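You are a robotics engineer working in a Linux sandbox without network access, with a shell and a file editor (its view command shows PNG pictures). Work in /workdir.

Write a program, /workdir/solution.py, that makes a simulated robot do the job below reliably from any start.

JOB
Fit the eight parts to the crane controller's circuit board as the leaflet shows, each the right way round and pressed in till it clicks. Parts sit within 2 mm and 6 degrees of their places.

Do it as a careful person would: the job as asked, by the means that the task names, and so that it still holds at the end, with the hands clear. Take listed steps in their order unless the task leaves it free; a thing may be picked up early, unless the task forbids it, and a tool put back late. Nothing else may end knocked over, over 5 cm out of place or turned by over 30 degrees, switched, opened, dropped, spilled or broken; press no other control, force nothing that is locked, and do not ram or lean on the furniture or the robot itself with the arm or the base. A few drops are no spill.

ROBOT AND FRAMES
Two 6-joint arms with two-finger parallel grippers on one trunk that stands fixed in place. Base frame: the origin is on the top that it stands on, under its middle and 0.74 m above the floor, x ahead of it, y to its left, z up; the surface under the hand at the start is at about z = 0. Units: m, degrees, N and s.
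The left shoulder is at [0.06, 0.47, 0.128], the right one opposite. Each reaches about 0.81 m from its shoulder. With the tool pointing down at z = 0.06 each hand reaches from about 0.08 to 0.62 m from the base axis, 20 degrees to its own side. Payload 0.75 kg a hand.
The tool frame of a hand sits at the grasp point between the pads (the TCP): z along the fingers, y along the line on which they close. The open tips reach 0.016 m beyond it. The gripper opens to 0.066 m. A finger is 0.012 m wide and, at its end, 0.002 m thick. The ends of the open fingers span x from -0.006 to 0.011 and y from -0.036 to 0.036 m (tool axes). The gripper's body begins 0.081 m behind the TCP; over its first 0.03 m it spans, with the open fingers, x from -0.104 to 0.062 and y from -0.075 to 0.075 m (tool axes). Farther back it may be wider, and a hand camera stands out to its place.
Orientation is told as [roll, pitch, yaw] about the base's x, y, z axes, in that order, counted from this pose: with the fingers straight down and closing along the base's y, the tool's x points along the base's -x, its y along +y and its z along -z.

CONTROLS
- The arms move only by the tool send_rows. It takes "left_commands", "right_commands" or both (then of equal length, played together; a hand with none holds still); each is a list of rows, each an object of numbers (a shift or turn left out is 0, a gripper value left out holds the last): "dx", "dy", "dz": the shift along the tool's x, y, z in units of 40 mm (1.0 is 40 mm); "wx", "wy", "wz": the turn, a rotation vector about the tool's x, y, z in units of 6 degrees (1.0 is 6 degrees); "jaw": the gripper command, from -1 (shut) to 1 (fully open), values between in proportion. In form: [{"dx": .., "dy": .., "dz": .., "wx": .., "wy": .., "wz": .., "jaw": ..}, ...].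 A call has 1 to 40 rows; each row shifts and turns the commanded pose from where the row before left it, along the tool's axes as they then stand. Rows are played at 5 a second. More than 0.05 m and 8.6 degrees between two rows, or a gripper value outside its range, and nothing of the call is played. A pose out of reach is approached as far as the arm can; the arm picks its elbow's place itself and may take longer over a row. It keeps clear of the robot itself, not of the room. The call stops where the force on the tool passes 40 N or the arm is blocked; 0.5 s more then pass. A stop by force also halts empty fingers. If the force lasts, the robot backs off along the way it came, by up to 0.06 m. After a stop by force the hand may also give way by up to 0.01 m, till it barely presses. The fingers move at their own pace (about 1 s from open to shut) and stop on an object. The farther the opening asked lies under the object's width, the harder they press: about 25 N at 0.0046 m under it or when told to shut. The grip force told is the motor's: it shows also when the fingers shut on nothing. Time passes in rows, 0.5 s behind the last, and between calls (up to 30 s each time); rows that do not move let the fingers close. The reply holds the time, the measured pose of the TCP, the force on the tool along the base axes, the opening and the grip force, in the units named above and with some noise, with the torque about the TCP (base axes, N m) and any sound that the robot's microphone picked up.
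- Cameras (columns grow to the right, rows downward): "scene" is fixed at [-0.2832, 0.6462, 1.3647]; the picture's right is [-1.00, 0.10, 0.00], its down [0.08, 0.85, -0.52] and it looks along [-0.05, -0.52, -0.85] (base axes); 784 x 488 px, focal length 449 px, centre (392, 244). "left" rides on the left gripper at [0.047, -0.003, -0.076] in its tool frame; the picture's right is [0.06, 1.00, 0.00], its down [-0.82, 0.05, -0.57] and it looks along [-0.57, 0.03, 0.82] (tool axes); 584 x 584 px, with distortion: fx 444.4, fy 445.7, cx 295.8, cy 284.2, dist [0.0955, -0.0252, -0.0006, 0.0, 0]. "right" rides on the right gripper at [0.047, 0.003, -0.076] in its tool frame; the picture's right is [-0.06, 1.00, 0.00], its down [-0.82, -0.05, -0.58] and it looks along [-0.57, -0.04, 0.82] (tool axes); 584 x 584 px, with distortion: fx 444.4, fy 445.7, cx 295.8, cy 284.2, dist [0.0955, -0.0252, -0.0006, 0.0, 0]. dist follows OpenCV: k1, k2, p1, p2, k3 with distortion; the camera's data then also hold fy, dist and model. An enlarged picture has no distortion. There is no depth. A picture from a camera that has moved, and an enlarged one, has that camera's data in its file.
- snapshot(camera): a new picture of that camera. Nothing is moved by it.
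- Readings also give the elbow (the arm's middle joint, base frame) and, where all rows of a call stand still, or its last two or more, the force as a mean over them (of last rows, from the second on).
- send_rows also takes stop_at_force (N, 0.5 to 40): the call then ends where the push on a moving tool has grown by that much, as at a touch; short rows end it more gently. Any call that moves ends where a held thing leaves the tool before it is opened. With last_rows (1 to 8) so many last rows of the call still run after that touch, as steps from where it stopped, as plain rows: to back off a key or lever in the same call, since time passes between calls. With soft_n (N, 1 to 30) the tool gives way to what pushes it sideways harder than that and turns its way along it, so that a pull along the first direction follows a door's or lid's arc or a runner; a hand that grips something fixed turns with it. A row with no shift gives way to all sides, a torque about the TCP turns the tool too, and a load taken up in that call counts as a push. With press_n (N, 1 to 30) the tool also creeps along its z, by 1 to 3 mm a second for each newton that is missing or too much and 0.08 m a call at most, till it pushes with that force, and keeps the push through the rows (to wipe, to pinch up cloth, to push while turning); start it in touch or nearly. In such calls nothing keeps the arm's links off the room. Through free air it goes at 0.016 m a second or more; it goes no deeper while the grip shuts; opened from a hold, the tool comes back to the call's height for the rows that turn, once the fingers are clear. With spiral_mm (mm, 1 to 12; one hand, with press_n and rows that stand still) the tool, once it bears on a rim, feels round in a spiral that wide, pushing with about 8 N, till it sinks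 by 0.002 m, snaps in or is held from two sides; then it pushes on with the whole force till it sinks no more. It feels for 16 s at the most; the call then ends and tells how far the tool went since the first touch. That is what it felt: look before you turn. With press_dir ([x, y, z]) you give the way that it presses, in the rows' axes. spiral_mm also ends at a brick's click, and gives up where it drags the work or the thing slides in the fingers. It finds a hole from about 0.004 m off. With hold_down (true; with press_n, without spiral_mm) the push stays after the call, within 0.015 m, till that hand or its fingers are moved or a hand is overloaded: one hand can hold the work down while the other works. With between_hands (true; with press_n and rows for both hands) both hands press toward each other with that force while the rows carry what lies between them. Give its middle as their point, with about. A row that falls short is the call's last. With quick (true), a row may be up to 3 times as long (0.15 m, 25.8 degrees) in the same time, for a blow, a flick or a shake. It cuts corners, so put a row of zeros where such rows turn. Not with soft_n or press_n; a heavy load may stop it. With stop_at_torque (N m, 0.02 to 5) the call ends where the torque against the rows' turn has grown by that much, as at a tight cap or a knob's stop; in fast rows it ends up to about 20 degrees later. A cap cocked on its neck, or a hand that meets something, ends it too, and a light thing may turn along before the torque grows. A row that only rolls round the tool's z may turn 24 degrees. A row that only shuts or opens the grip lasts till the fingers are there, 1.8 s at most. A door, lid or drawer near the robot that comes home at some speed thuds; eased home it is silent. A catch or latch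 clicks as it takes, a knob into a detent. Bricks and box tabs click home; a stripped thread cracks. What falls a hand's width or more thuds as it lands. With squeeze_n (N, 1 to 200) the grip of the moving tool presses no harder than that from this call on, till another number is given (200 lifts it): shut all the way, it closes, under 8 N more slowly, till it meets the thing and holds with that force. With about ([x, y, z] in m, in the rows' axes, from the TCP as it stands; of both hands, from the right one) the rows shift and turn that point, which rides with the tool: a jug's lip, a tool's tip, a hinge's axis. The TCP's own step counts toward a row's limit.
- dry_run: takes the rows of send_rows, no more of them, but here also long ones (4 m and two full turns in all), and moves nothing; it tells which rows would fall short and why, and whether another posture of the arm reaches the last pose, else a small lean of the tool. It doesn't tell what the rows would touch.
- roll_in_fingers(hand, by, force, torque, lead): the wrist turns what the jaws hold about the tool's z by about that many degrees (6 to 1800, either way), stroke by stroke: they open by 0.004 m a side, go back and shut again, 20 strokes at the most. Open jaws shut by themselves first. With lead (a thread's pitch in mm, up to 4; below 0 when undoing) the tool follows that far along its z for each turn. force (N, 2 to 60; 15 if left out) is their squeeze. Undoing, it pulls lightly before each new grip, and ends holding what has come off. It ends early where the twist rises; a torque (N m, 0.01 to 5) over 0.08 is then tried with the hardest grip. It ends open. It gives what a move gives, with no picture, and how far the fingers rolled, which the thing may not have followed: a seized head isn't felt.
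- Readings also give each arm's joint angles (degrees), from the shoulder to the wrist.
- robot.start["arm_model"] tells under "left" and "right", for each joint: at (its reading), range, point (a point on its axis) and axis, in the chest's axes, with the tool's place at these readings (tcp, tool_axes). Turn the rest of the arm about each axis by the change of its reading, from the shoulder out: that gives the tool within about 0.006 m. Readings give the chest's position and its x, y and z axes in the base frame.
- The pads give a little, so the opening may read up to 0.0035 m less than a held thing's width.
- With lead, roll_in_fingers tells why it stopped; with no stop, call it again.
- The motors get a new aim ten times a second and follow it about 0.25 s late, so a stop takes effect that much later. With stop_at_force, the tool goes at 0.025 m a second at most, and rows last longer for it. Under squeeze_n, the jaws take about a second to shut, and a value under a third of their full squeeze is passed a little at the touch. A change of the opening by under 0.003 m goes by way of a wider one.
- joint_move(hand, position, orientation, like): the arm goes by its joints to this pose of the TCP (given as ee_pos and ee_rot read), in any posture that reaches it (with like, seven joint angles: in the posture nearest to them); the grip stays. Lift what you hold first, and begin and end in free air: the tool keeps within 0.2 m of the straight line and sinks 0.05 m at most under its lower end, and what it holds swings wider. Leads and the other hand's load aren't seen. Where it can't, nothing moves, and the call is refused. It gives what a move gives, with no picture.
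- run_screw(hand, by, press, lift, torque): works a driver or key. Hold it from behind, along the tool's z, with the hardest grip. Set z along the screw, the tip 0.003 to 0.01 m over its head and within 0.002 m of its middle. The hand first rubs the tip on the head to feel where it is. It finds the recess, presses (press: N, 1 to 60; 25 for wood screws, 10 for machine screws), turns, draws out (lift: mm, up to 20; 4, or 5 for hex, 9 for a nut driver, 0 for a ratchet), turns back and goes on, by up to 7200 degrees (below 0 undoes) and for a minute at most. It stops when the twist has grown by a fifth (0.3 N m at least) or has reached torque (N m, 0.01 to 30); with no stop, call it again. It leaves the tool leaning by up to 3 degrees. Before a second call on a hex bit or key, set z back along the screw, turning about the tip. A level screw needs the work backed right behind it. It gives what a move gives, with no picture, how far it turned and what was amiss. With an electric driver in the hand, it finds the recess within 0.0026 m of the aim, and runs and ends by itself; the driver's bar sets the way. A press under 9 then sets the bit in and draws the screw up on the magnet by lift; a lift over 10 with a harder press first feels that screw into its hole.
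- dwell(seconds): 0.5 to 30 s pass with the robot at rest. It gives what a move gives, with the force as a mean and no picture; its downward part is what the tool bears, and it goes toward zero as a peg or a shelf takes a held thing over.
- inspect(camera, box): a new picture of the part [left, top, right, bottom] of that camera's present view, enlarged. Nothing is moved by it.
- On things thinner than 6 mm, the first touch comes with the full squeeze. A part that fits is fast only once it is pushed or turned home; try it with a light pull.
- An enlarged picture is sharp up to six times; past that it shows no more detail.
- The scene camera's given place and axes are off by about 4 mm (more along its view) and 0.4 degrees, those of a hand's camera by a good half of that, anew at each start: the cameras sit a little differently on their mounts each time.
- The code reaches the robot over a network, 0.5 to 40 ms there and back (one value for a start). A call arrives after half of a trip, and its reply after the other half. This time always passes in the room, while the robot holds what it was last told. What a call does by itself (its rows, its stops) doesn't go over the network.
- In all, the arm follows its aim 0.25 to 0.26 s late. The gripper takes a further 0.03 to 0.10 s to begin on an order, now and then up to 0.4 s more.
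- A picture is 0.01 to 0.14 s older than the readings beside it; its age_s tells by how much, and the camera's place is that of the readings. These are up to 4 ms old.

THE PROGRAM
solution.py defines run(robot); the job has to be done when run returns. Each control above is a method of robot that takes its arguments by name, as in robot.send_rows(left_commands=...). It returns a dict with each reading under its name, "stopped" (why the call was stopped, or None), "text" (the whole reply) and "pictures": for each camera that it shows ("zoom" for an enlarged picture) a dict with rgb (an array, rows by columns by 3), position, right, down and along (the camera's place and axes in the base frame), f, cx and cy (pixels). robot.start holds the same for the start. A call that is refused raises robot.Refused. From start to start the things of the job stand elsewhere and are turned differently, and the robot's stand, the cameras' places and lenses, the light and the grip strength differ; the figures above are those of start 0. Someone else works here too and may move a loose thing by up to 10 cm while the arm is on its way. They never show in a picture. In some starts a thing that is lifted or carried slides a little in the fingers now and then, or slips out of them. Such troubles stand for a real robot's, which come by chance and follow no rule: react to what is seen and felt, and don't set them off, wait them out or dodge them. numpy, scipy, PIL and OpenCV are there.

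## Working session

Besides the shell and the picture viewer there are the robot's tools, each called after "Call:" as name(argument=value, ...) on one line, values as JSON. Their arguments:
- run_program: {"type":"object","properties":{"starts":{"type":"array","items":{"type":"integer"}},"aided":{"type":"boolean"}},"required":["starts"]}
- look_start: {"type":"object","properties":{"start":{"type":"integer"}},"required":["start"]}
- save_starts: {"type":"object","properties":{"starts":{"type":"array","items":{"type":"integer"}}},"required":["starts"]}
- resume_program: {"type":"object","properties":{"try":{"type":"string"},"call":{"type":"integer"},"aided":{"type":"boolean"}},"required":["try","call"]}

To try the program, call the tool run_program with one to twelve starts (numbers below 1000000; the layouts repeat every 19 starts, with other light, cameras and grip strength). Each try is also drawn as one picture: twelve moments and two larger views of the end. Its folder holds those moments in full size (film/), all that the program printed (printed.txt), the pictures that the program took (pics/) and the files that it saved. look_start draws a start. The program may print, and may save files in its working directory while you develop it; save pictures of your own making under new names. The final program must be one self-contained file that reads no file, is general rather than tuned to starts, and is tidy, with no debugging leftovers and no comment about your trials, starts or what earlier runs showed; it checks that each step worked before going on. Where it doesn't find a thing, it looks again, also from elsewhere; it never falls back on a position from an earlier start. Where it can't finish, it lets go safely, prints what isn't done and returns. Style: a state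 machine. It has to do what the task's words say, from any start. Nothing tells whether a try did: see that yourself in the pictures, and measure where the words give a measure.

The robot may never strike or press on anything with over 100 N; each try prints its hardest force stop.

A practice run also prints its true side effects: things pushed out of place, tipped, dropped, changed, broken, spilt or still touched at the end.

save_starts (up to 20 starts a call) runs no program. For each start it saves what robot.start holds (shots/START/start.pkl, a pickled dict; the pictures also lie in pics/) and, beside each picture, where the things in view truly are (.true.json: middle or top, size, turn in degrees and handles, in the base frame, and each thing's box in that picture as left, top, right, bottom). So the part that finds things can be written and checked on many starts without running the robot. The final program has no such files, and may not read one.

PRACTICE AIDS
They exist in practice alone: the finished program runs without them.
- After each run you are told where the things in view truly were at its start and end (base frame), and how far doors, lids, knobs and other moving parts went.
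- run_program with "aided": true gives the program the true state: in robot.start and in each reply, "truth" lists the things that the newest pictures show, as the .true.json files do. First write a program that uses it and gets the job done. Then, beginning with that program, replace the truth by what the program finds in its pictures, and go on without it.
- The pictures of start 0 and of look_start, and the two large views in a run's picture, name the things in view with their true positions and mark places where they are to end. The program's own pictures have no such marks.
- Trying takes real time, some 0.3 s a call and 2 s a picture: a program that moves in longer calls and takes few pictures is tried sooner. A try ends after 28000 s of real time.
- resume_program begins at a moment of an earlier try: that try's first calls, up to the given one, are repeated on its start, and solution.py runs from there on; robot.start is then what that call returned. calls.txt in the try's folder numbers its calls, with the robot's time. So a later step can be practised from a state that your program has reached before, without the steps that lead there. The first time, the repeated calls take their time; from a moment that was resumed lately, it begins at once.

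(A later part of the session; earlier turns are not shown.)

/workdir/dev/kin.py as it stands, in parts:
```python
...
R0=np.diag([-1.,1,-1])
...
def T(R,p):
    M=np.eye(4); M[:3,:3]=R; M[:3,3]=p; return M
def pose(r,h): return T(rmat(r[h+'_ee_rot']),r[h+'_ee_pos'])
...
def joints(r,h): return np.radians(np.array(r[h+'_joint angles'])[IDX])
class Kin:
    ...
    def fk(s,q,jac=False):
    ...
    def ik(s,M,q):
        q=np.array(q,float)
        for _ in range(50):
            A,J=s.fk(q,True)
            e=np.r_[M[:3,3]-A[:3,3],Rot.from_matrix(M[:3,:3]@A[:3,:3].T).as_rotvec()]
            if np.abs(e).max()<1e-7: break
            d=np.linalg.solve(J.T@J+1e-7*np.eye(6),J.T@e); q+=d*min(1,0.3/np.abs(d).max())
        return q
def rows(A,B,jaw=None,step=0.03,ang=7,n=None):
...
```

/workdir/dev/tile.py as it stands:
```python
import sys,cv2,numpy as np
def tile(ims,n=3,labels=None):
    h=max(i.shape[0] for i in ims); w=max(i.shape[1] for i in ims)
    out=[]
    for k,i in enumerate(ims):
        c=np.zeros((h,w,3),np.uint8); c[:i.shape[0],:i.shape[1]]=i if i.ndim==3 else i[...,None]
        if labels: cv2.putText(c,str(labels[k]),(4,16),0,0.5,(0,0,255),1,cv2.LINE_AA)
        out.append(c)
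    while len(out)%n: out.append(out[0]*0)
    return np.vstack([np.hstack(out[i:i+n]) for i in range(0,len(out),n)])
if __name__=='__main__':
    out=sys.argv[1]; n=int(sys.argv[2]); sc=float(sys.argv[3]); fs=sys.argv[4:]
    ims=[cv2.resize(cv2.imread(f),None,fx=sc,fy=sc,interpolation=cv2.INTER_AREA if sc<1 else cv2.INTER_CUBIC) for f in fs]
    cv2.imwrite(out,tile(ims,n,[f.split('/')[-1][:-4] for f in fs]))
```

```bash
cd /workdir && cat > dev/an1.py <<'EOF'
import sys; sys.path.insert(0,'/workdir/dev')
from kin import *
import pickle
np.set_printoptions(precision=2,suppress=True,linewidth=200)
am,log=pickle.load(open('runs/003_start0/log.pkl','rb'))
K=Kin({'arm_model':am},'right')
last=None
for i,(tag,C,r) in enumerate(log):
    q=joints(r,'right'); P=pose(r,'right'); qc=K.ik(C,q); qm=K.ik(P,q)
    A,J=K.fk(qm,True)
    tau=J.T@np.r_[r['right_ft_force'],r['right_moment']]
    if tag[0]=='j' and tag!='jm': continue
    print(i,tag,(P[:3,3]-C[:3,3])*1000,'dq',np.degrees(qc-qm),'tau',tau,'fkerr',np.degrees(qm-q))
for j in range(6):
    print('joint',j)
    L=[(K.ik(C,joints(r,'right')),K.ik(pose(r,'right'),joints(r,'right')),r) for t,C,r in log if t=='j%d'%j]
    q0=K.ik(log[0][1],L[0][0])
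    print(np.degrees([a[j]-q0[j] for a,b,r in L]))
    print(np.degrees([b[j]-q0[j] for a,b,r in L]))
    print(np.array([(K.fk(b,True)[1].T@np.r_[r['right_ft_force'],r['right_moment']])[j] for a,b,r in L]))
EOF
python3 dev/an1.py
```

```text
0 go [ 1.5 -0.4  5.6] dq [ 0.19  0.53  0.27 -0.01 -0.35  0.19] tau [-0.06 -0.99 -0.81  0.01 -0.08 -0.06] fkerr [-0.03  0.05 -0.03  0.05  0.06 -0.08]
1 zero [ 1.8 -0.5  5. ] dq [ 0.13  0.49  0.21  0.23 -0.25 -0.03] tau [-0.76 -1.15 -0.55 -0.27  0.18 -0.05] fkerr [ 0.03 -0.01  0.02  0.02  0.06  0.04]
2 zero [ 1.7 -0.6  4.9] dq [ 0.13  0.51  0.16  0.23 -0.22 -0.03] tau [-0.27 -0.99 -0.45 -0.11  0.21 -0.06] fkerr [ 0.04 -0.03 -0.02  0.02  0.03  0.05]
3 zero [ 1.6 -0.6  4.7] dq [ 0.15  0.48  0.17  0.13 -0.24  0.02] tau [-0.18 -1.4  -0.64 -0.06  0.22 -0.07] fkerr [ 0.01 -0.   -0.03  0.11  0.05 -0.01]
4 x [-1.1 -2.   0.6] dq [-0.08  0.39 -0.51  0.19 -0.01 -0.42] tau [0.14 1.1  3.45 0.19 2.07 0.08] fkerr [-0.03  0.01  0.02  0.05  0.02 -0.03]
5 back [ 1.6  0.4 -5. ] dq [ 0.07 -1.01  0.63  0.2  -0.42  0.12] tau [-0.16 -0.34 -3.12 -0.13 -2.13 -0.06] fkerr [-0.01  0.09 -0.09  0.05  0.12 -0.01]
6 x [ 1.1  0.9 -5.5] dq [-0.01 -0.99  0.47  0.21 -0.15  0.03] tau [-0.16 -0.43 -3.34 -0.13 -2.23 -0.09] fkerr [ 0.04  0.02  0.09  0.03 -0.01  0.04]
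7 back [-1.2 -2.1  0.8] dq [-0.13  0.44 -0.55  0.28  0.02 -0.41] tau [-0.28  1.04  3.57  0.    2.14  0.09] fkerr [-0.    0.03 -0.02 -0.03 -0.01  0.02]
8 x [-1.9 -1.4 -0.2] dq [-0.23  0.35 -0.61  0.28  0.18 -0.51] tau [0.09 1.42 3.63 0.11 2.05 0.1 ] fkerr [ 0.03 -0.06  0.12 -0.04 -0.07 -0.05]
9 back [ 2.2  0.7 -6. ] dq [ 0.08 -1.14  0.63  0.29 -0.25  0.1 ] tau [-0.15 -0.1  -3.1  -0.12 -2.23 -0.07] fkerr [-0.02  0.01  0.   -0.04 -0.04  0.01]
10 x [ 2.   1.2 -5.1] dq [ 0.07 -1.09  0.7   0.22 -0.29  0.21] tau [ 0.06  0.09 -3.14  0.   -2.33 -0.11] fkerr [-0.05  0.01 -0.05  0.03  0.03 -0.04]
11 back [-0.4 -2.1  0. ] dq [-0.04  0.33 -0.53  0.28  0.11 -0.42] tau [-0.39  0.67  3.08 -0.02  1.92  0.09] fkerr [ 0.01 -0.06  0.06 -0.03 -0.1   0.03]
12 x [-1.3 -2.3  0. ] dq [-0.14  0.4  -0.65  0.33  0.08 -0.42] tau [0.13 1.11 3.21 0.1  1.87 0.07] fkerr [ 0.03 -0.01 -0.04 -0.09  0.03 -0.03]
13 back [ 2.4  0.1 -5.9] dq [ 0.14 -1.05  0.51  0.29 -0.21  0.16] tau [-0.1  -0.27 -3.49 -0.15 -2.45 -0.1 ] fkerr [ 0.03  0.02  0.03 -0.04  0.02  0.05]
14 x [ 2.3 -0.1 -5.6] dq [ 0.18 -0.92  0.34  0.22 -0.09  0.22] tau [-0.16 -0.08 -2.88 -0.14 -2.04 -0.06] fkerr [-0.05 -0.05  0.02  0.03 -0.07 -0.05]
15 back [-1.1 -3.   0.5] dq [-0.07  0.57 -0.81  0.28  0.15 -0.35] tau [0.02 0.77 3.07 0.16 1.88 0.12] fkerr [ 0.03  0.    0.05 -0.03 -0.04 -0.04]
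16 x [-1.1 -2.2  0.6] dq [-0.1   0.45 -0.62  0.28  0.08 -0.47] tau [0.26 1.18 3.46 0.16 2.04 0.05] fkerr [-0.   -0.06  0.03 -0.04 -0.07  0.02]
17 back [ 1.9  0.3 -5.1] dq [ 0.07 -1.    0.58  0.29 -0.34  0.09] tau [ 0.02 -0.27 -3.18 -0.09 -2.21 -0.09] fkerr [-0.01  0.07 -0.04 -0.04  0.05  0.02]
18 x [ 0.8  0.8 -4.9] dq [-0.04 -0.92  0.47  0.21 -0.23  0.1 ] tau [ 0.   -0.23 -2.95 -0.08 -2.05 -0.12] fkerr [-0.04  0.04 -0.01  0.03 -0.03 -0.03]
19 back [-1.9 -2.5  0.6] dq [-0.19  0.56 -0.77  0.28  0.12 -0.46] tau [0.44 1.35 3.59 0.31 2.01 0.09] fkerr [ 0.05 -0.08  0.11 -0.03 -0.12 -0.02]
182 jm [  0.6  -0.7 -11.8] dq [ 0.04 -1.62 -0.    0.16  0.02  0.1 ] tau [ 0.02 -0.53 -3.38 -0.1  -2.07 -0.11] fkerr [-0.04  0.05  0.   -0.02  0.08  0.05]
183 zero [  0.3  -1.4 -12.3] dq [ 0.05 -1.52 -0.26  0.16  0.17  0.11] tau [-0.02 -0.42 -3.34 -0.16 -2.06 -0.09] fkerr [-0.05 -0.06  0.06 -0.02 -0.07  0.04]
184 zero [  0.3  -1.4 -12.3] dq [ 0.05 -1.52 -0.26  0.16  0.17  0.11] tau [ 0.29 -0.37 -3.13 -0.02 -1.97 -0.12] fkerr [-0.05 -0.06  0.06 -0.02 -0.07  0.04]
185 zero [  0.2  -1.5 -12.3] dq [ 0.04 -1.49 -0.3   0.16  0.18  0.1 ] tau [ 0.21 -0.24 -3.09 -0.04 -2.   -0.1 ] fkerr [-0.04  0.01  0.1  -0.02 -0.09  0.05]
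186 dwell [ -0.1  -1.9 -12.1] dq [ 0.03 -1.39 -0.41  0.16  0.19  0.09] tau [-0.36  0.15 -1.85 -0.3  -1.36 -0.1 ] fkerr [-0.03  0.01  0.11 -0.02 -0.09 -0.04]
187 dwell [ -0.7  -2.3 -10.9] dq [ 0.01 -1.15 -0.52  0.11  0.15 -0.02] tau [-0.36  0.06 -0.8  -0.23 -0.61 -0.07] fkerr [-0.   -0.03  0.02  0.04  0.05  0.07]
joint 0
[ 0.3  0.6  0.9  1.2  1.5  1.8  2.1  2.4  2.1  1.8  1.5  1.2  0.9  0.6  0.3  0.  -0.3 -0.6 -0.9 -1.2 -1.5 -1.8 -2.1 -2.4 -1.6 -0.8  0. ]
[ 0.2   0.34  0.6   0.89  1.15  1.63  1.75  2.09  2.1   2.08  1.74  1.52  1.16  0.82  0.65  0.25 -0.12 -0.32 -0.67 -1.03 -1.21 -1.53 -1.78 -2.11 -1.88 -1.05 -0.19]
[ 0.2  -0.58 -0.35 -0.48  0.03 -0.33 -0.24 -0.   -0.16  0.11  0.43  0.1   0.03  0.29 -0.26  0.22  0.25  0.35  0.17  0.05  0.25  0.38 -0.01  0.31 -0.25  0.1   0.01]
joint 1
[ 0.3  0.6  0.9  1.2  1.5  1.8  2.1  2.4  2.1  1.8  1.5  1.2  0.9  0.6  0.3 -0.  -0.3 -0.6 -0.9 -1.2 -1.5 -1.8 -2.1 -2.4 -1.6 -0.8 -0. ]
[ 0.01  0.05  0.65  0.78  1.17  1.41  1.83  2.18  2.19  2.2   2.25  2.26  1.95  1.65  1.46  1.19  0.93  0.6   0.02 -0.22 -0.3  -0.67 -0.93 -1.28 -1.27 -1.3  -0.56]
[ 0.06 -1.4   0.08 -0.77 -0.53 -0.78  0.22  0.41 -0.44  0.63  0.96  0.66  0.84  1.13  0.44  0.37  1.44  1.21  0.46  0.48  1.67  1.36  1.19  1.43 -0.23 -1.26 -1.27]
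joint 2
[ 0.3  0.6  0.9  1.2  1.5  1.8  2.1  2.4  2.1  1.8  1.5  1.2  0.9  0.6  0.3  0.  -0.3 -0.6 -0.9 -1.2 -1.5 -1.8 -2.1 -2.4 -1.6 -0.8  0. ]
[ 0.27  0.13  0.34  1.14  1.14  1.41  1.98  2.17  2.12  2.04  1.82  1.45  1.39  1.01  0.69  0.28  0.01 -0.43 -0.66 -0.81 -0.94 -1.26 -1.96 -1.99 -1.73 -1.45 -0.61]
[-1.42  0.07 -1.67 -0.99 -1.21 -1.37 -1.45 -1.5   1.51  1.76  3.45  0.53  2.8   1.97  3.1   3.12  1.47  3.17  0.11  3.16  1.86  2.73  3.29  1.36 -2.33 -1.66 -1.91]
joint 3
[ 0.3  0.6  0.9  1.2  1.5  1.8  2.1  2.4  2.1  1.8  1.5  1.2  0.9  0.6  0.3  0.  -0.3 -0.6 -0.9 -1.2 -1.5 -1.8 -2.1 -2.4 -1.6 -0.8 -0. ]
[-0.14 -0.04  0.33  0.56  0.98  1.21  1.53  1.76  1.76  1.72  1.26  1.26  0.6   0.6   0.05 -0.37 -0.37 -0.88 -0.88 -1.3  -1.95 -1.95 -2.41 -2.41 -1.95 -1.35 -0.56]
[-0.09  0.07 -0.08 -0.16  0.06 -0.19 -0.14 -0.04  0.03  0.08  0.01  0.22 -0.02  0.04 -0.09 -0.18  0.16 -0.04  0.1  -0.1  -0.09  0.06 -0.06  0.11 -0.08  0.03 -0.16]
joint 4
[ 0.3  0.6  0.9  1.2  1.5  1.8  2.1  2.4  2.1  1.8  1.5  1.2  0.9  0.6  0.3 -0.  -0.3 -0.6 -0.9 -1.2 -1.5 -1.8 -2.1 -2.4 -1.6 -0.8 -0. ]
[ 0.12  0.25  0.84  0.83  0.93  1.67  1.66  2.28  2.15  2.15  1.54  1.28  1.3   0.41  0.34  0.24 -0.41 -0.68 -0.93 -1.01 -1.12 -1.54 -1.81 -2.4  -1.77 -0.88 -0.05]
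[ 0.16 -1.16  0.6  -0.37 -1.25  0.01 -1.17  0.36  0.11  0.47 -0.41  0.55  1.07 -0.33  0.03  0.35 -0.38 -0.5   0.38  0.15  0.63 -0.18  0.36 -0.33 -0.16  0.24  0.03]
joint 5
[ 0.3  0.6  0.9  1.2  1.5  1.8  2.1  2.4  2.1  1.8  1.5  1.2  0.9  0.6  0.3 -0.  -0.3 -0.6 -0.9 -1.2 -1.5 -1.8 -2.1 -2.4 -1.6 -0.8 -0. ]
[ 0.21  0.27  0.27  0.88  0.88  1.47  1.44  2.03  2.13  2.18  1.76  1.36  1.36  0.93  0.64  0.24 -0.19 -0.18 -0.47 -0.54 -1.08 -1.35 -1.74 -1.98 -1.68 -1.18 -0.49]
[ 0.05 -0.12 -0.08 -0.08 -0.14 -0.08 -0.09 -0.1   0.02 -0.01  0.06  0.1   0.09  0.07  0.09  0.05  0.07  0.03  0.05  0.12  0.06  0.1   0.07  0.08 -0.04 -0.1  -0.1 ]
```

```bash
cd /workdir && cat >> dev/kin.py <<'EOF'

LO=np.radians([-175,-104,2,-175,-105,-175]); HI=np.radians([175,70,178,175,126,175])
def inv(M):
    return T(M[:3,:3].T,-M[:3,:3].T@M[:3,3])
def Rz(a): return Rot.from_euler('z',a,degrees=True).as_matrix()
def Ry(a): return Rot.from_euler('y',a,degrees=True).as_matrix()
def Rx(a): return Rot.from_euler('x',a,degrees=True).as_matrix()
def campose(p):
    R=np.array([p['right'],p['down'],p['along']]).T; u,_,v=np.linalg.svd(R)
    return T(u@v,p['position'])
class Arm:
    def __init__(s,robot,h):
        s.robot=robot; s.h=h; s.K=Kin(robot.start,h); s.r=robot.start; s.C=pose(s.r,h); s.q=s.K.ik(s.C,joints(s.r,h))
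        s.X=inv(s.C)@campose(robot.start['pictures'][h]); s.sg=1 if h=='left' else -1
    def solve(s,M):
        w=M[:3,3]-0.2*M[:3,2]; az=np.arctan2(w[1]-0.47*s.sg,w[0]-0.06)
        yaw=np.arctan2(-M[0,1],M[1,1])
        q=np.array([-s.sg*az,0.2,1.4,0,1.5,0.]); q[5]=s.sg*((yaw-az+np.pi)%(2*np.pi)-np.pi)
        q=s.K.ik(M,q); q=(q+np.pi)%(2*np.pi)-np.pi
        ok=np.abs(s.K.fk(q)-M).max()<1e-4 and (q>LO+0.05).all() and (q<HI-0.05).all() and q[2]>0.2 and q[4]>0.3 and abs(q[3])<1.7
        return q if ok else None
    def goq(s,q1,jaw=None,extra=0,**kw):
        n=1
        while True:
            Ps=[s.C]+[s.K.fk(s.q+(q1-s.q)*(i+1)/n) for i in range(n)]
            rr=[rows(a,b,jaw,n=1)[0] for a,b in zip(Ps,Ps[1:])]
            if max(np.hypot(np.hypot(r['dx'],r['dy']),r['dz']) for r in rr)<1.0 and max(np.hypot(np.hypot(r['wx'],r['wy']),r['wz']) for r in rr)<1.35: break
            n+=1
        rr+=[{}]*extra
        for i in range(0,len(rr),40):
            s.r=s.robot.send_rows(**{s.h+'_commands':rr[i:i+40]},**kw)
            if s.r['stopped']: print('STOPPED',s.r['stopped'])
        s.q=q1; s.C=Ps[-1]
    def go(s,M,**kw):
        q=s.solve(M)
        if q is None: return False
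        s.goq(q,**kw); return True
    def line(s,M,jaw=None,step=0.03,ang=7,n=None,extra=0,**kw):
        s.r=s.robot.send_rows(**{s.h+'_commands':rows(s.C,M,jaw,step,ang,n)+[{}]*extra},**kw); s.C=M.copy(); s.q=s.K.ik(M,s.q)
        if s.r['stopped']: print('STOPPED',s.r['stopped'])
    def lookpose(s,p,yaw,pitch,d,v=-0.25):
        R=Rz(yaw)@Ry(pitch)@R0; ray=np.array([0,v,1.]); ray/=np.linalg.norm(ray)
        c=np.array(p)-R@s.X[:3,:3]@ray*d
        return T(R,c-R@s.X[:3,3])
EOF
cat > solution.py <<'EOF'
import sys; sys.path.insert(0,'/workdir/dev')
from kin import *
import pickle,time
def run(robot):
    log=[]
    A={h:Arm(robot,h) for h in('left','right')}
    th={}
    for q in [robot.start,robot.snapshot(camera='scene')]:
        for t in q['truth']:
            if 'size' in t and t['size'][0]<0.06: th[(t['name'],tuple(t['centre']))]=t
    board=[t for t in q['truth'] if t['name'].startswith('controller')][0]
    for h,a in A.items(): a.go(T(R0,[0.2,0.4*a.sg,0.25]))
    for h,a in A.items():
        for t in th.values():
            c=np.array(t['centre'])
            if (c[1]>0.0)!=(h=='left'): continue
            if c[0]>0.42 or c[0]<0.1: views=[(0,-10),(-50*a.sg,-10)]
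            else: views=[(t['yaw']+k*90+30,-25) for k in range(4)]+[(t['yaw'],20)]
            if c[0]>0.385 and len(views)>2: views=[(0,20),(0,-25),(70,-25),(-70,-25),(140,0),(-140,0)]
            for yaw,pitch in views:
                M=a.lookpose(c,yaw,pitch,0.17)
                if M[2,3]<0.07: M=a.lookpose(c,yaw,pitch,0.2)
                q=a.solve(M)
                if q is None: continue
                a.goq(q)
                s=robot.snapshot(camera=h)
                tt=[u for u in s['truth'] if u['name']==t['name'] and u['centre']==t['centre'] and 'box' in u]
                if not tt: continue
                b=np.array(tt[0]['box'],float); m=(b[:2]+b[2:])/2; w=max(b[2:]-b[:2])/2+12
                z=robot.inspect(camera=h,box=[int(v) for v in np.clip(np.r_[m-w,m+w],0,583)])
                log.append(dict(h=h,t=t,r={k:v for k,v in a.r.items() if k not in('truth','pictures')},full=s['pictures'][h],zoom=z['pictures']['zoom']))
        a.go(T(R0,[0.2,0.4*a.sg,0.25]))
    pickle.dump(log,open('log.pkl','wb'))
EOF
```

```text
(no output)
```

Call:
run_program(starts=[0], aided=true)

```text
start 0: the program ran to its end; ended at 130 s after 69 calls; force stops 0; side effects: none; picture: runs/004_start0/film.png
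truly, at the start (base frame, m): processor module middle [0.288, 0.1, 0.022], turned -180.0 degrees; display module middle [0.395, -0.012, 0.024], turned -148.0 degrees; motor driver middle [0.201, 0.185, 0.026], turned -158.0 degrees; motor driver middle [0.391, 0.252, 0.012], turned -38.0 degrees; relay middle [0.139, -0.167, 0.009], turned 41.0 degrees; terminal plug middle [0.397, -0.217, 0.025], turned -90.0 degrees; cartridge fuse middle [0.337, -0.178, 0.025], turned -172.0 degrees; speed knob middle [0.464, -0.07, 0.008], turned -21.0 degrees; controller circuit board middle [0.288, -0.035, 0.028], turned -90.0 degrees; circuit kit board middle [0.3, -0.035, 0.009], turned -90.0 degrees; circuit leaflet middle [0.571, -0.05, 0.133], turned -91.0 degrees; teal club t-shirt middle [0.401, 0.381, 0.038], its own corners (two of the hem, then the upper outer ends) [[0.319, 0.394, 0.002], [0.411, 0.408, 0.002], [0.42, 0.281, 0.001], [0.345, 0.457, 0.002]], the middle of its top edge [0.491, 0.322, 0.001], 16% lying open; teal club t-shirt middle [0.404, -0.506, 0.035], its own corners (two of the hem, then the upper outer ends) [[0.431, -0.55, 0.001], [0.393, -0.51, 0.001], [0.429, -0.396, 0.001], [0.438, -0.477, 0.001]], the middle of its top edge [0.423, -0.483, 0.066], 16% lying open
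truly, at the end (base frame, m): processor module middle [0.288, 0.1, 0.022], turned -180.0 degrees; display module middle [0.395, -0.012, 0.024], turned -148.0 degrees; motor driver middle [0.201, 0.185, 0.026], turned -158.0 degrees; motor driver middle [0.391, 0.252, 0.012], turned -38.0 degrees; relay middle [0.139, -0.167, 0.009], turned 41.0 degrees; terminal plug middle [0.397, -0.217, 0.025], turned -90.0 degrees; cartridge fuse middle [0.337, -0.178, 0.025], turned -172.0 degrees; speed knob middle [0.464, -0.07, 0.008], turned -21.0 degrees; teal club t-shirt middle [0.402, 0.382, 0.038], its own corners (two of the hem, then the upper outer ends) [[0.319, 0.394, 0.002], [0.411, 0.408, 0.001], [0.42, 0.281, 0.001], [0.345, 0.457, 0.002]], the middle of its top edge [0.491, 0.322, 0.001], 17% lying open; teal club t-shirt middle [0.404, -0.506, 0.035], its own corners (two of the hem, then the upper outer ends) [[0.431, -0.55, 0.001], [0.393, -0.51, 0.001], [0.429, -0.396, 0.001], [0.438, -0.477, 0.001]], the middle of its top edge [0.423, -0.483, 0.066], 16% lying open; folded club t-shirt middle [0.09, -0.713, 0.031], turned -89.0 degrees; folded club t-shirt middle [0.099, -0.708, 0.01], turned -91.0 degrees; controller circuit board middle [0.288, -0.035, 0.028], turned -90.0 degrees; circuit kit board middle [0.3, -0.035, 0.009], turned -90.0 degrees
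```

```bash
cd /workdir && cat > dev/showlog.py <<'EOF'
import sys; sys.path.insert(0,'/workdir/dev')
import pickle,cv2
from tile import tile
log=pickle.load(open(sys.argv[1],'rb')); n=int(sys.argv[3]); sz=int(sys.argv[4])
idx=[int(a) for a in sys.argv[5:]] or range(len(log))
cv2.imwrite(sys.argv[2],tile([cv2.resize(log[i]['zoom']['rgb'][:,:,::-1],(sz,sz),interpolation=cv2.INTER_AREA) for i in idx],n,list(idx)))
EOF
python3 dev/showlog.py runs/004_start0/log.pkl v/a.png 6 300
```

```text
Traceback (most recent call last):
  File "/workdir/dev/showlog.py", line 6, in <module>
    cv2.imwrite(sys.argv[2],tile([cv2.resize(log[i]['zoom']['rgb'][:,:,::-1],(sz,sz),interpolation=cv2.INTER_AREA) for i in idx],n,list(idx)))
                            ~~~~^^^^^^^^^^^^^^^^^^^^^^^^^^^^^^^^^^^^^^^^^^^^^^^^^^^^^^^^^^^^^^^^^^^^^^^^^^^^^^^^^^^^^^^^^^^^^^^^^^^^^^^^^^^^^
  File "/workdir/dev/tile.py", line 3, in tile
    h=max(i.shape[0] for i in ims); w=max(i.shape[1] for i in ims)
ValueError: max() iterable argument is empty
```

View /workdir/v/a.png

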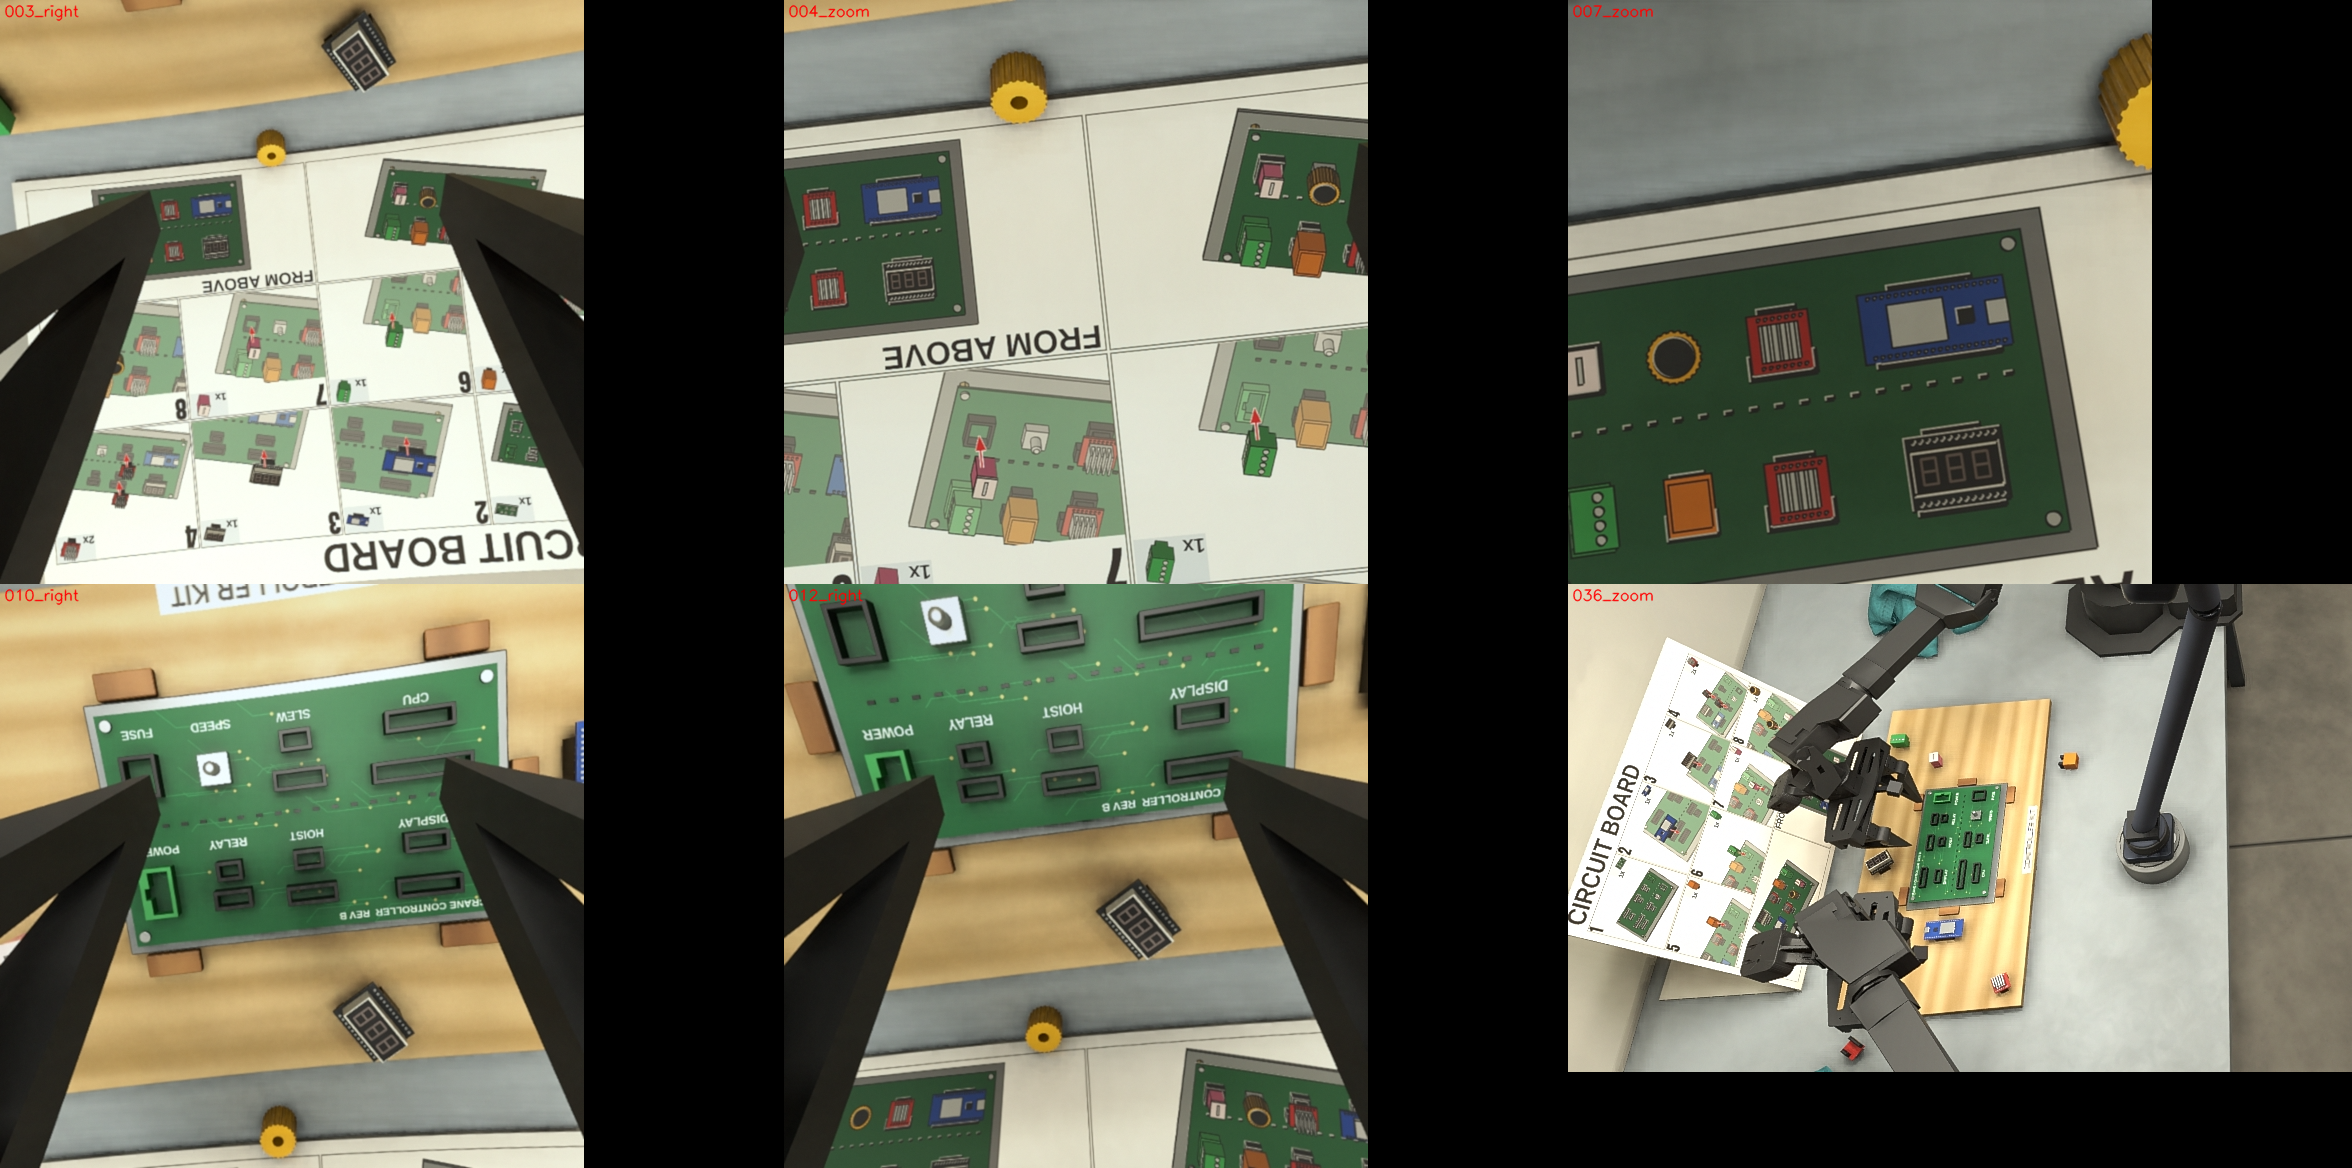

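```bash
cd /workdir && ls runs/004_start0/pics | head -80 | tr '\n' ' '; cat runs/004_start0/printed.txt; python3 dev/tile.py v/a.png 6 0.45 $(ls runs/004_start0/pics/*.png | grep -v -e 000_ -e scene | head -30)
```

```text
000_left.json 000_left.png 000_right.json 000_right.png 000_scene.json 000_scene.png 001_scene.json 001_scene.png 006_left.json 006_left.png 009_left.json 009_left.png 011_left.json 011_left.png 014_left.json 014_left.png 016_left.json 016_left.png 019_left.json 019_left.png 021_left.json 021_left.png 024_left.json 024_left.png 026_left.json 026_left.png 029_left.json 029_left.png 031_left.json 031_left.png 033_left.json 033_left.png 036_left.json 036_left.png 038_left.json 038_left.png 042_right.json 042_right.png 045_right.json 045_right.png 047_right.json 047_right.png 050_right.json 050_right.png 052_right.json 052_right.png 055_right.json 055_right.png 057_right.json 057_right.png 059_right.json 059_right.png 062_right.json 062_right.png 064_right.json 064_right.png 067_right.json 067_right.png 070_right.json 070_right.png 073_right.json 073_right.png 075_right.json 075_right.png 078_right.json 078_right.png 080_right.json 080_right.png 083_right.json 083_right.png 085_right.json 085_right.png 
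```

View /workdir/v/a.png

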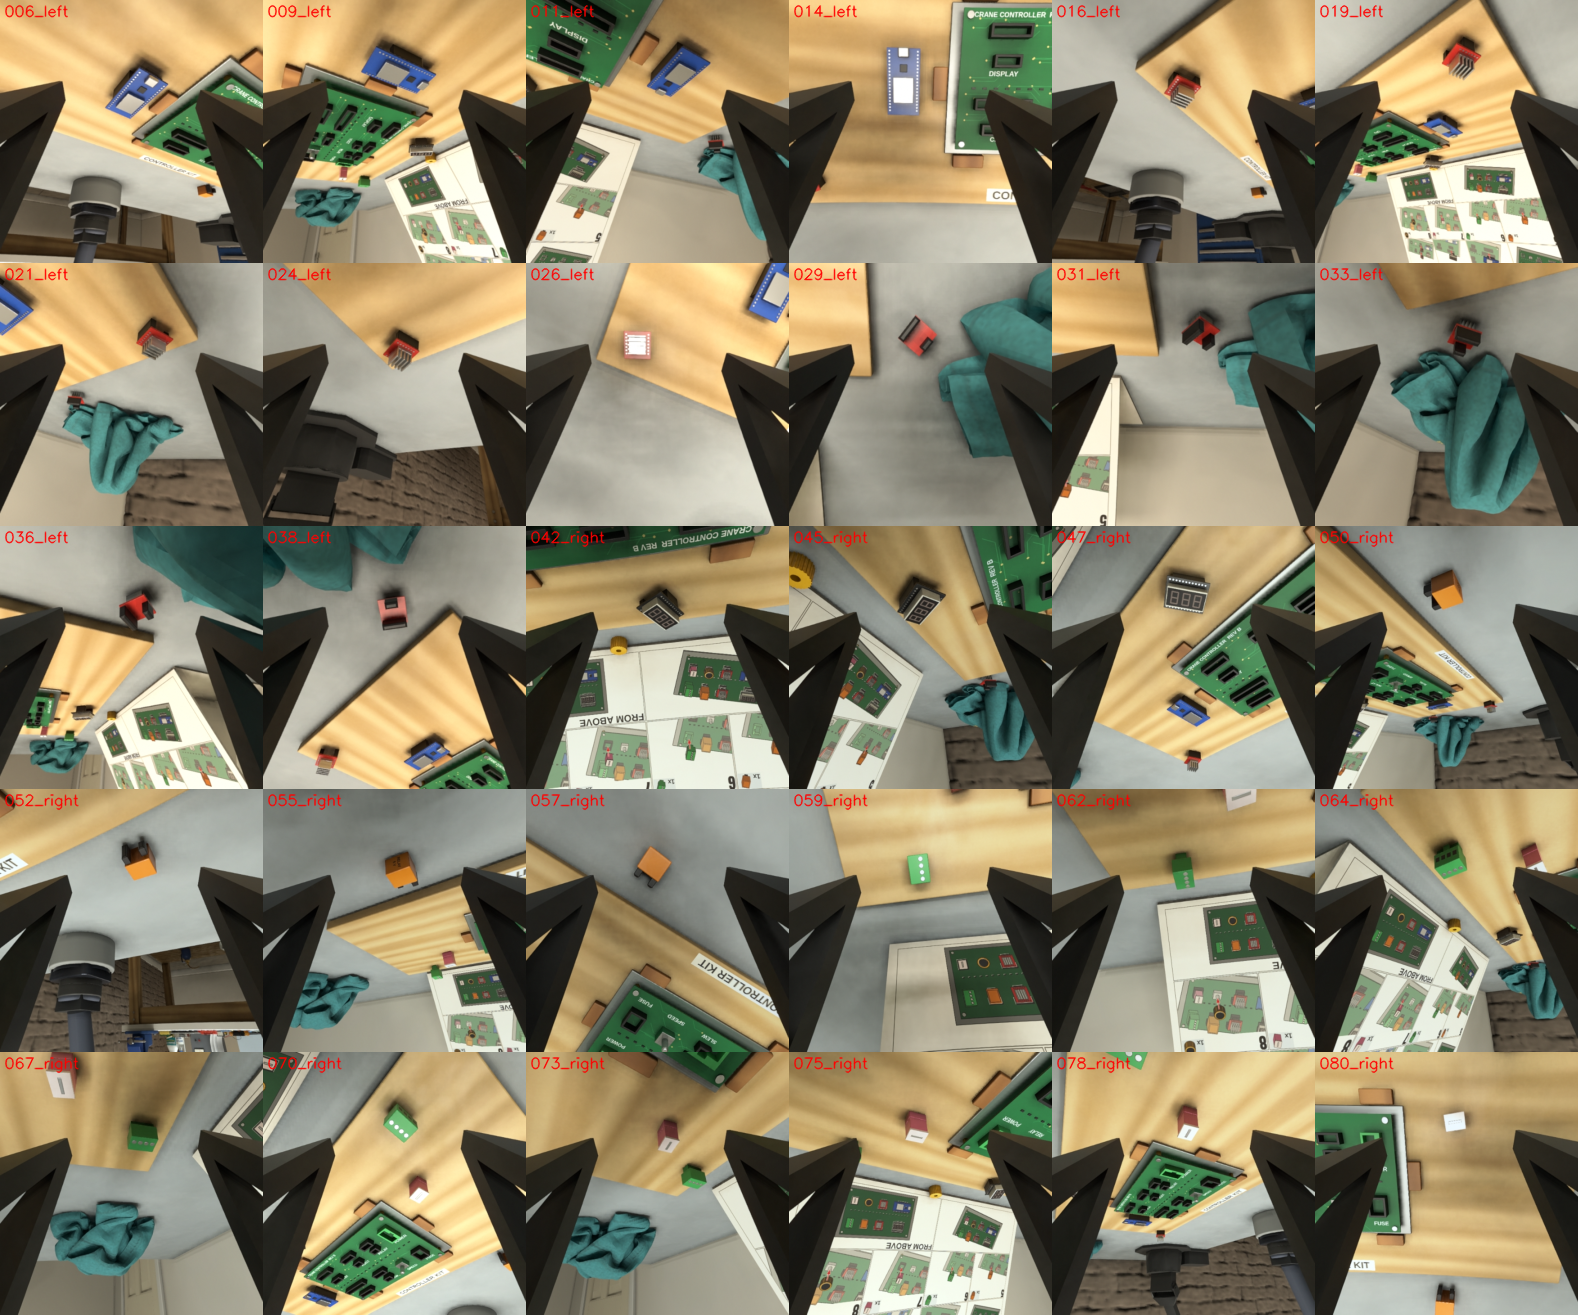

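```bash
cd /workdir && cat > solution.py <<'EOF'
import sys; sys.path.insert(0,'/workdir/dev')
from kin import *
import pickle,time
def run(robot):
    log=[]; blog=[]
    A={h:Arm(robot,h) for h in('left','right')}
    th={}
    for t in robot.start['truth']:
        if 'size' in t and t['size'][0]<0.06: th[(t['name'],tuple(t['centre']))]=t
    board=[t for t in robot.start['truth'] if t['name'].startswith('controller')][0]
    first=any(t['centre']==[0.288,0.1,0.022] for t in th.values())
    for h,a in A.items(): a.go(T(R0,[0.2,0.4*a.sg,0.25]))
    rd=lambda a:{k:v for k,v in a.r.items() if k not in('truth','pictures')}
    for h,a in A.items():
        for t in th.values():
            c=np.array(t['centre'])
            if (c[1]>0.0)!=(h=='left'): continue
            if not first and t['tilt']<30: continue
            if c[0]>0.42 or c[0]<0.1: views=[(0,-10),(-50*a.sg,-10)]
            else: views=[(t['yaw']+k*90+30,-28) for k in range(4)]+[(t['yaw'],5)]
            if c[0]>board['centre'][0]+0.095 and len(views)>2: views=[(0,5),(0,-25),(70,-25),(-70,-25),(140,0),(-140,0)]
            for yaw,pitch in views:
                M=a.lookpose(c,yaw,pitch,0.17)
                if M[2,3]<0.07: M=a.lookpose(c,yaw,pitch,0.2)
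                q=a.solve(M)
                if q is None: continue
                a.goq(q)
                pc=inv(pose(a.r,h)@a.X)@np.r_[c,1]; P=robot.start['pictures'][h]
                m=pc[:2]/pc[2]*P['f']+[P['cx'],P['cy']]; w=t['size'][0]/2/pc[2]*444+42
                z=robot.inspect(camera=h,box=[int(v) for v in np.clip(np.r_[m-w,m+w],0,583)])
                log.append(dict(h=h,t=t,r=rd(a),zoom=z['pictures']['zoom']))
        c=np.array(board['centre'])
        for yaw,pitch,d,off in [(0,20,.24,0),(0,0,.24,0),(60,0,.24,0),(-60,0,.24,0),(120,10,.24,0),(-120,10,.24,0),(180,10,.24,0),(90,-20,.2,0),(-90,-20,.2,0),(0,5,.15,.05),(0,5,.15,-.05),(180,5,.15,.05),(180,5,.15,-.05),(90,5,.15,.04),(-90,5,.15,-.04)]:
            M=a.lookpose(c+[0,off,0],yaw,pitch,d,-0.3); q=a.solve(M)
            if q is None: continue
            a.goq(q); s=robot.snapshot(camera=h)
            blog.append(dict(h=h,t=board,r=rd(a),zoom=s['pictures'][h]))
        a.go(T(R0,[0.2,0.4*a.sg,0.25]))
    pickle.dump(log,open('log.pkl','wb')); pickle.dump(blog,open('blog.pkl','wb')); pickle.dump({k:v for k,v in robot.start.items()},open('start.pkl','wb'))
EOF
```

```text
(no output)
```

Call:
run_program(starts=[0,1,7], aided=true)

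```text
start 0: the program ran to its end; ended at 198 s after 110 calls; force stops 0; side effects: none; picture: runs/005_start0/film.png
truly, at the start (base frame, m): processor module middle [0.288, 0.1, 0.022], turned -180.0 degrees; display module middle [0.395, -0.012, 0.024], turned -148.0 degrees; motor driver middle [0.201, 0.185, 0.026], turned -158.0 degrees; motor driver middle [0.391, 0.252, 0.012], turned -38.0 degrees; relay middle [0.139, -0.167, 0.009], turned 41.0 degrees; terminal plug middle [0.397, -0.217, 0.025], turned -90.0 degrees; cartridge fuse middle [0.337, -0.178, 0.025], turned -172.0 degrees; speed knob middle [0.464, -0.07, 0.008], turned -21.0 degrees; controller circuit board middle [0.288, -0.035, 0.028], turned -90.0 degrees; circuit kit board middle [0.3, -0.035, 0.009], turned -90.0 degrees; circuit leaflet middle [0.571, -0.05, 0.133], turned -91.0 degrees; teal club t-shirt middle [0.401, 0.381, 0.038], its own corners (two of the hem, then the upper outer ends) [[0.319, 0.394, 0.002], [0.411, 0.408, 0.002], [0.42, 0.281, 0.001], [0.345, 0.457, 0.002]], the middle of its top edge [0.491, 0.322, 0.001], 16% lying open; teal club t-shirt middle [0.404, -0.506, 0.035], its own corners (two of the hem, then the upper outer ends) [[0.431, -0.55, 0.001], [0.393, -0.51, 0.001], [0.429, -0.396, 0.001], [0.438, -0.477, 0.001]], the middle of its top edge [0.423, -0.483, 0.066], 16% lying open
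truly, at the end (base frame, m): processor module middle [0.288, 0.1, 0.022], turned -180.0 degrees; display module middle [0.395, -0.012, 0.024], turned -148.0 degrees; motor driver middle [0.201, 0.185, 0.026], turned -158.0 degrees; motor driver middle [0.391, 0.252, 0.012], turned -38.0 degrees; relay middle [0.139, -0.167, 0.009], turned 41.0 degrees; terminal plug middle [0.397, -0.217, 0.025], turned -90.0 degrees; cartridge fuse middle [0.337, -0.178, 0.025], turned -172.0 degrees; speed knob middle [0.464, -0.07, 0.008], turned -21.0 degrees; teal club t-shirt middle [0.402, 0.382, 0.038], its own corners (two of the hem, then the upper outer ends) [[0.319, 0.394, 0.002], [0.411, 0.408, 0.001], [0.42, 0.281, 0.001], [0.345, 0.457, 0.002]], the middle of its top edge [0.491, 0.322, 0.001], 16% lying open; teal club t-shirt middle [0.404, -0.506, 0.035], its own corners (two of the hem, then the upper outer ends) [[0.431, -0.55, 0.001], [0.393, -0.51, 0.001], [0.429, -0.396, 0.001], [0.438, -0.477, 0.001]], the middle of its top edge [0.423, -0.483, 0.066], 16% lying open; folded club t-shirt middle [0.09, -0.713, 0.031], turned -89.0 degrees; folded club t-shirt middle [0.099, -0.708, 0.01], turned -91.0 degrees; controller circuit board middle [0.288, -0.035, 0.028], turned -90.0 degrees; circuit kit board middle [0.3, -0.035, 0.009], turned -90.0 degrees

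start 1: the program ran to its end; ended at 149 s after 84 calls; force stops 0; side effects: none; picture: runs/005_start1/film.png
truly, at the start (base frame, m): processor module middle [0.36, 0.0, 0.008], turned -68.0 degrees; display module middle [0.034, 0.169, 0.01], turned 38.0 degrees; motor driver middle [0.154, 0.241, 0.012], turned -169.0 degrees; motor driver middle [0.213, 0.213, 0.026], turned 122.0 degrees; relay middle [0.301, -0.215, 0.027], turned 177.0 degrees; terminal plug middle [0.264, -0.197, 0.025], turned 52.0 degrees; speed knob middle [0.337, -0.077, 0.01], turned -85.0 degrees; controller circuit board middle [0.188, -0.035, 0.028], turned -90.0 degrees; circuit leaflet middle [0.479, -0.036, 0.133], turned -91.0 degrees; circuit kit board middle [0.2, -0.035, 0.009], turned -90.0 degrees; teal club t-shirt middle [0.301, 0.381, 0.038], its own corners (two of the hem, then the upper outer ends) [[0.219, 0.394, 0.002], [0.311, 0.408, 0.002], [0.32, 0.281, 0.001], [0.245, 0.457, 0.002]], the middle of its top edge [0.391, 0.322, 0.001], 16% lying open
truly, at the end (base frame, m): processor module middle [0.36, 0.0, 0.008], turned -68.0 degrees; display module middle [0.034, 0.169, 0.01], turned 38.0 degrees; motor driver middle [0.154, 0.241, 0.012], turned -169.0 degrees; motor driver middle [0.213, 0.213, 0.026], turned 122.0 degrees; relay middle [0.301, -0.215, 0.027], turned 177.0 degrees; terminal plug middle [0.264, -0.197, 0.025], turned 52.0 degrees; speed knob middle [0.337, -0.077, 0.01], turned -85.0 degrees; teal club t-shirt middle [0.301, 0.381, 0.038], its own corners (two of the hem, then the upper outer ends) [[0.219, 0.394, 0.002], [0.311, 0.408, 0.002], [0.32, 0.281, 0.001], [0.245, 0.457, 0.002]], the middle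 of its top edge [0.391, 0.322, 0.001], 16% lying open; teal club t-shirt middle [0.304, -0.506, 0.035], its own corners (two of the hem, then the upper outer ends) [[0.331, -0.55, 0.001], [0.293, -0.51, 0.001], [0.329, -0.396, 0.001], [0.338, -0.477, 0.001]], the middle of its top edge [0.323, -0.483, 0.066], 16% lying open; folded club t-shirt middle [-0.01, -0.713, 0.031], turned -89.0 degrees; controller circuit board middle [0.188, -0.035, 0.028], turned -90.0 degrees; folded club t-shirt middle [-0.001, -0.708, 0.01], turned -91.0 degrees; circuit kit board middle [0.2, -0.035, 0.009], turned -90.0 degrees

start 7: the program ran to its end; ended at 135 s after 76 calls; force stops 0; side effects: none; picture: runs/005_start7/film.png
truly, at the start (base frame, m): processor module middle [0.143, 0.05, 0.022], turned -21.0 degrees; display module middle [0.192, 0.227, 0.01], turned -37.0 degrees; motor driver middle [0.353, 0.198, 0.011], turned -154.0 degrees; motor driver middle [0.359, 0.017, 0.011], turned 146.0 degrees; terminal plug middle [0.086, -0.085, 0.025], turned 60.0 degrees; cartridge fuse middle [0.15, -0.212, 0.025], turned 95.0 degrees; controller circuit board middle [0.188, -0.085, 0.028], turned -90.0 degrees; circuit kit board middle [0.2, -0.085, 0.009], turned -90.0 degrees; circuit leaflet middle [0.478, -0.111, 0.133], turned -90.0 degrees; teal club t-shirt middle [0.304, -0.556, 0.035], its own corners (two of the hem, then the upper outer ends) [[0.331, -0.6, 0.001], [0.293, -0.56, 0.001], [0.329, -0.446, 0.001], [0.338, -0.527, 0.001]], the middle of its top edge [0.323, -0.533, 0.066], 16% lying open; teal club t-shirt middle [0.301, 0.331, 0.038], its own corners (two of the hem, then the upper outer ends) [[0.219, 0.344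, 0.002], [0.311, 0.358, 0.002], [0.32, 0.231, 0.001], [0.245, 0.407, 0.002]], the middle of its top edge [0.391, 0.272, 0.001], 16% lying open
truly, at the end (base frame, m): processor module middle [0.143, 0.05, 0.022], turned -21.0 degrees; display module middle [0.192, 0.227, 0.01], turned -37.0 degrees; motor driver middle [0.359, 0.017, 0.011], turned 146.0 degrees; terminal plug middle [0.086, -0.085, 0.025], turned 60.0 degrees; cartridge fuse middle [0.15, -0.212, 0.025], turned 95.0 degrees; teal club t-shirt middle [0.302, 0.332, 0.037], its own corners (two of the hem, then the upper outer ends) [[0.219, 0.344, 0.002], [0.311, 0.358, 0.002], [0.32, 0.231, 0.001], [0.245, 0.407, 0.002]], the middle of its top edge [0.391, 0.272, 0.001], 16% lying open; teal club t-shirt middle [0.304, -0.556, 0.035], its own corners (two of the hem, then the upper outer ends) [[0.331, -0.6, 0.001], [0.293, -0.56, 0.001], [0.329, -0.446, 0.001], [0.338, -0.527, 0.001]], the middle of its top edge [0.323, -0.533, 0.066], 16% lying open; controller circuit board middle [0.188, -0.085, 0.028], turned -90.0 degrees; circuit kit board middle [0.2, -0.085, 0.009], turned -90.0 degrees; circuit leaflet middle [0.478, -0.111, 0.133], turned -90.0 degrees
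```

```bash
cd /workdir; ls runs; python3 dev/showlog.py runs/005_start0/log.pkl v/a.png 6 300
```

```text
002_start0
003_start0
004_start0
005_start0
005_start1
005_start7
```

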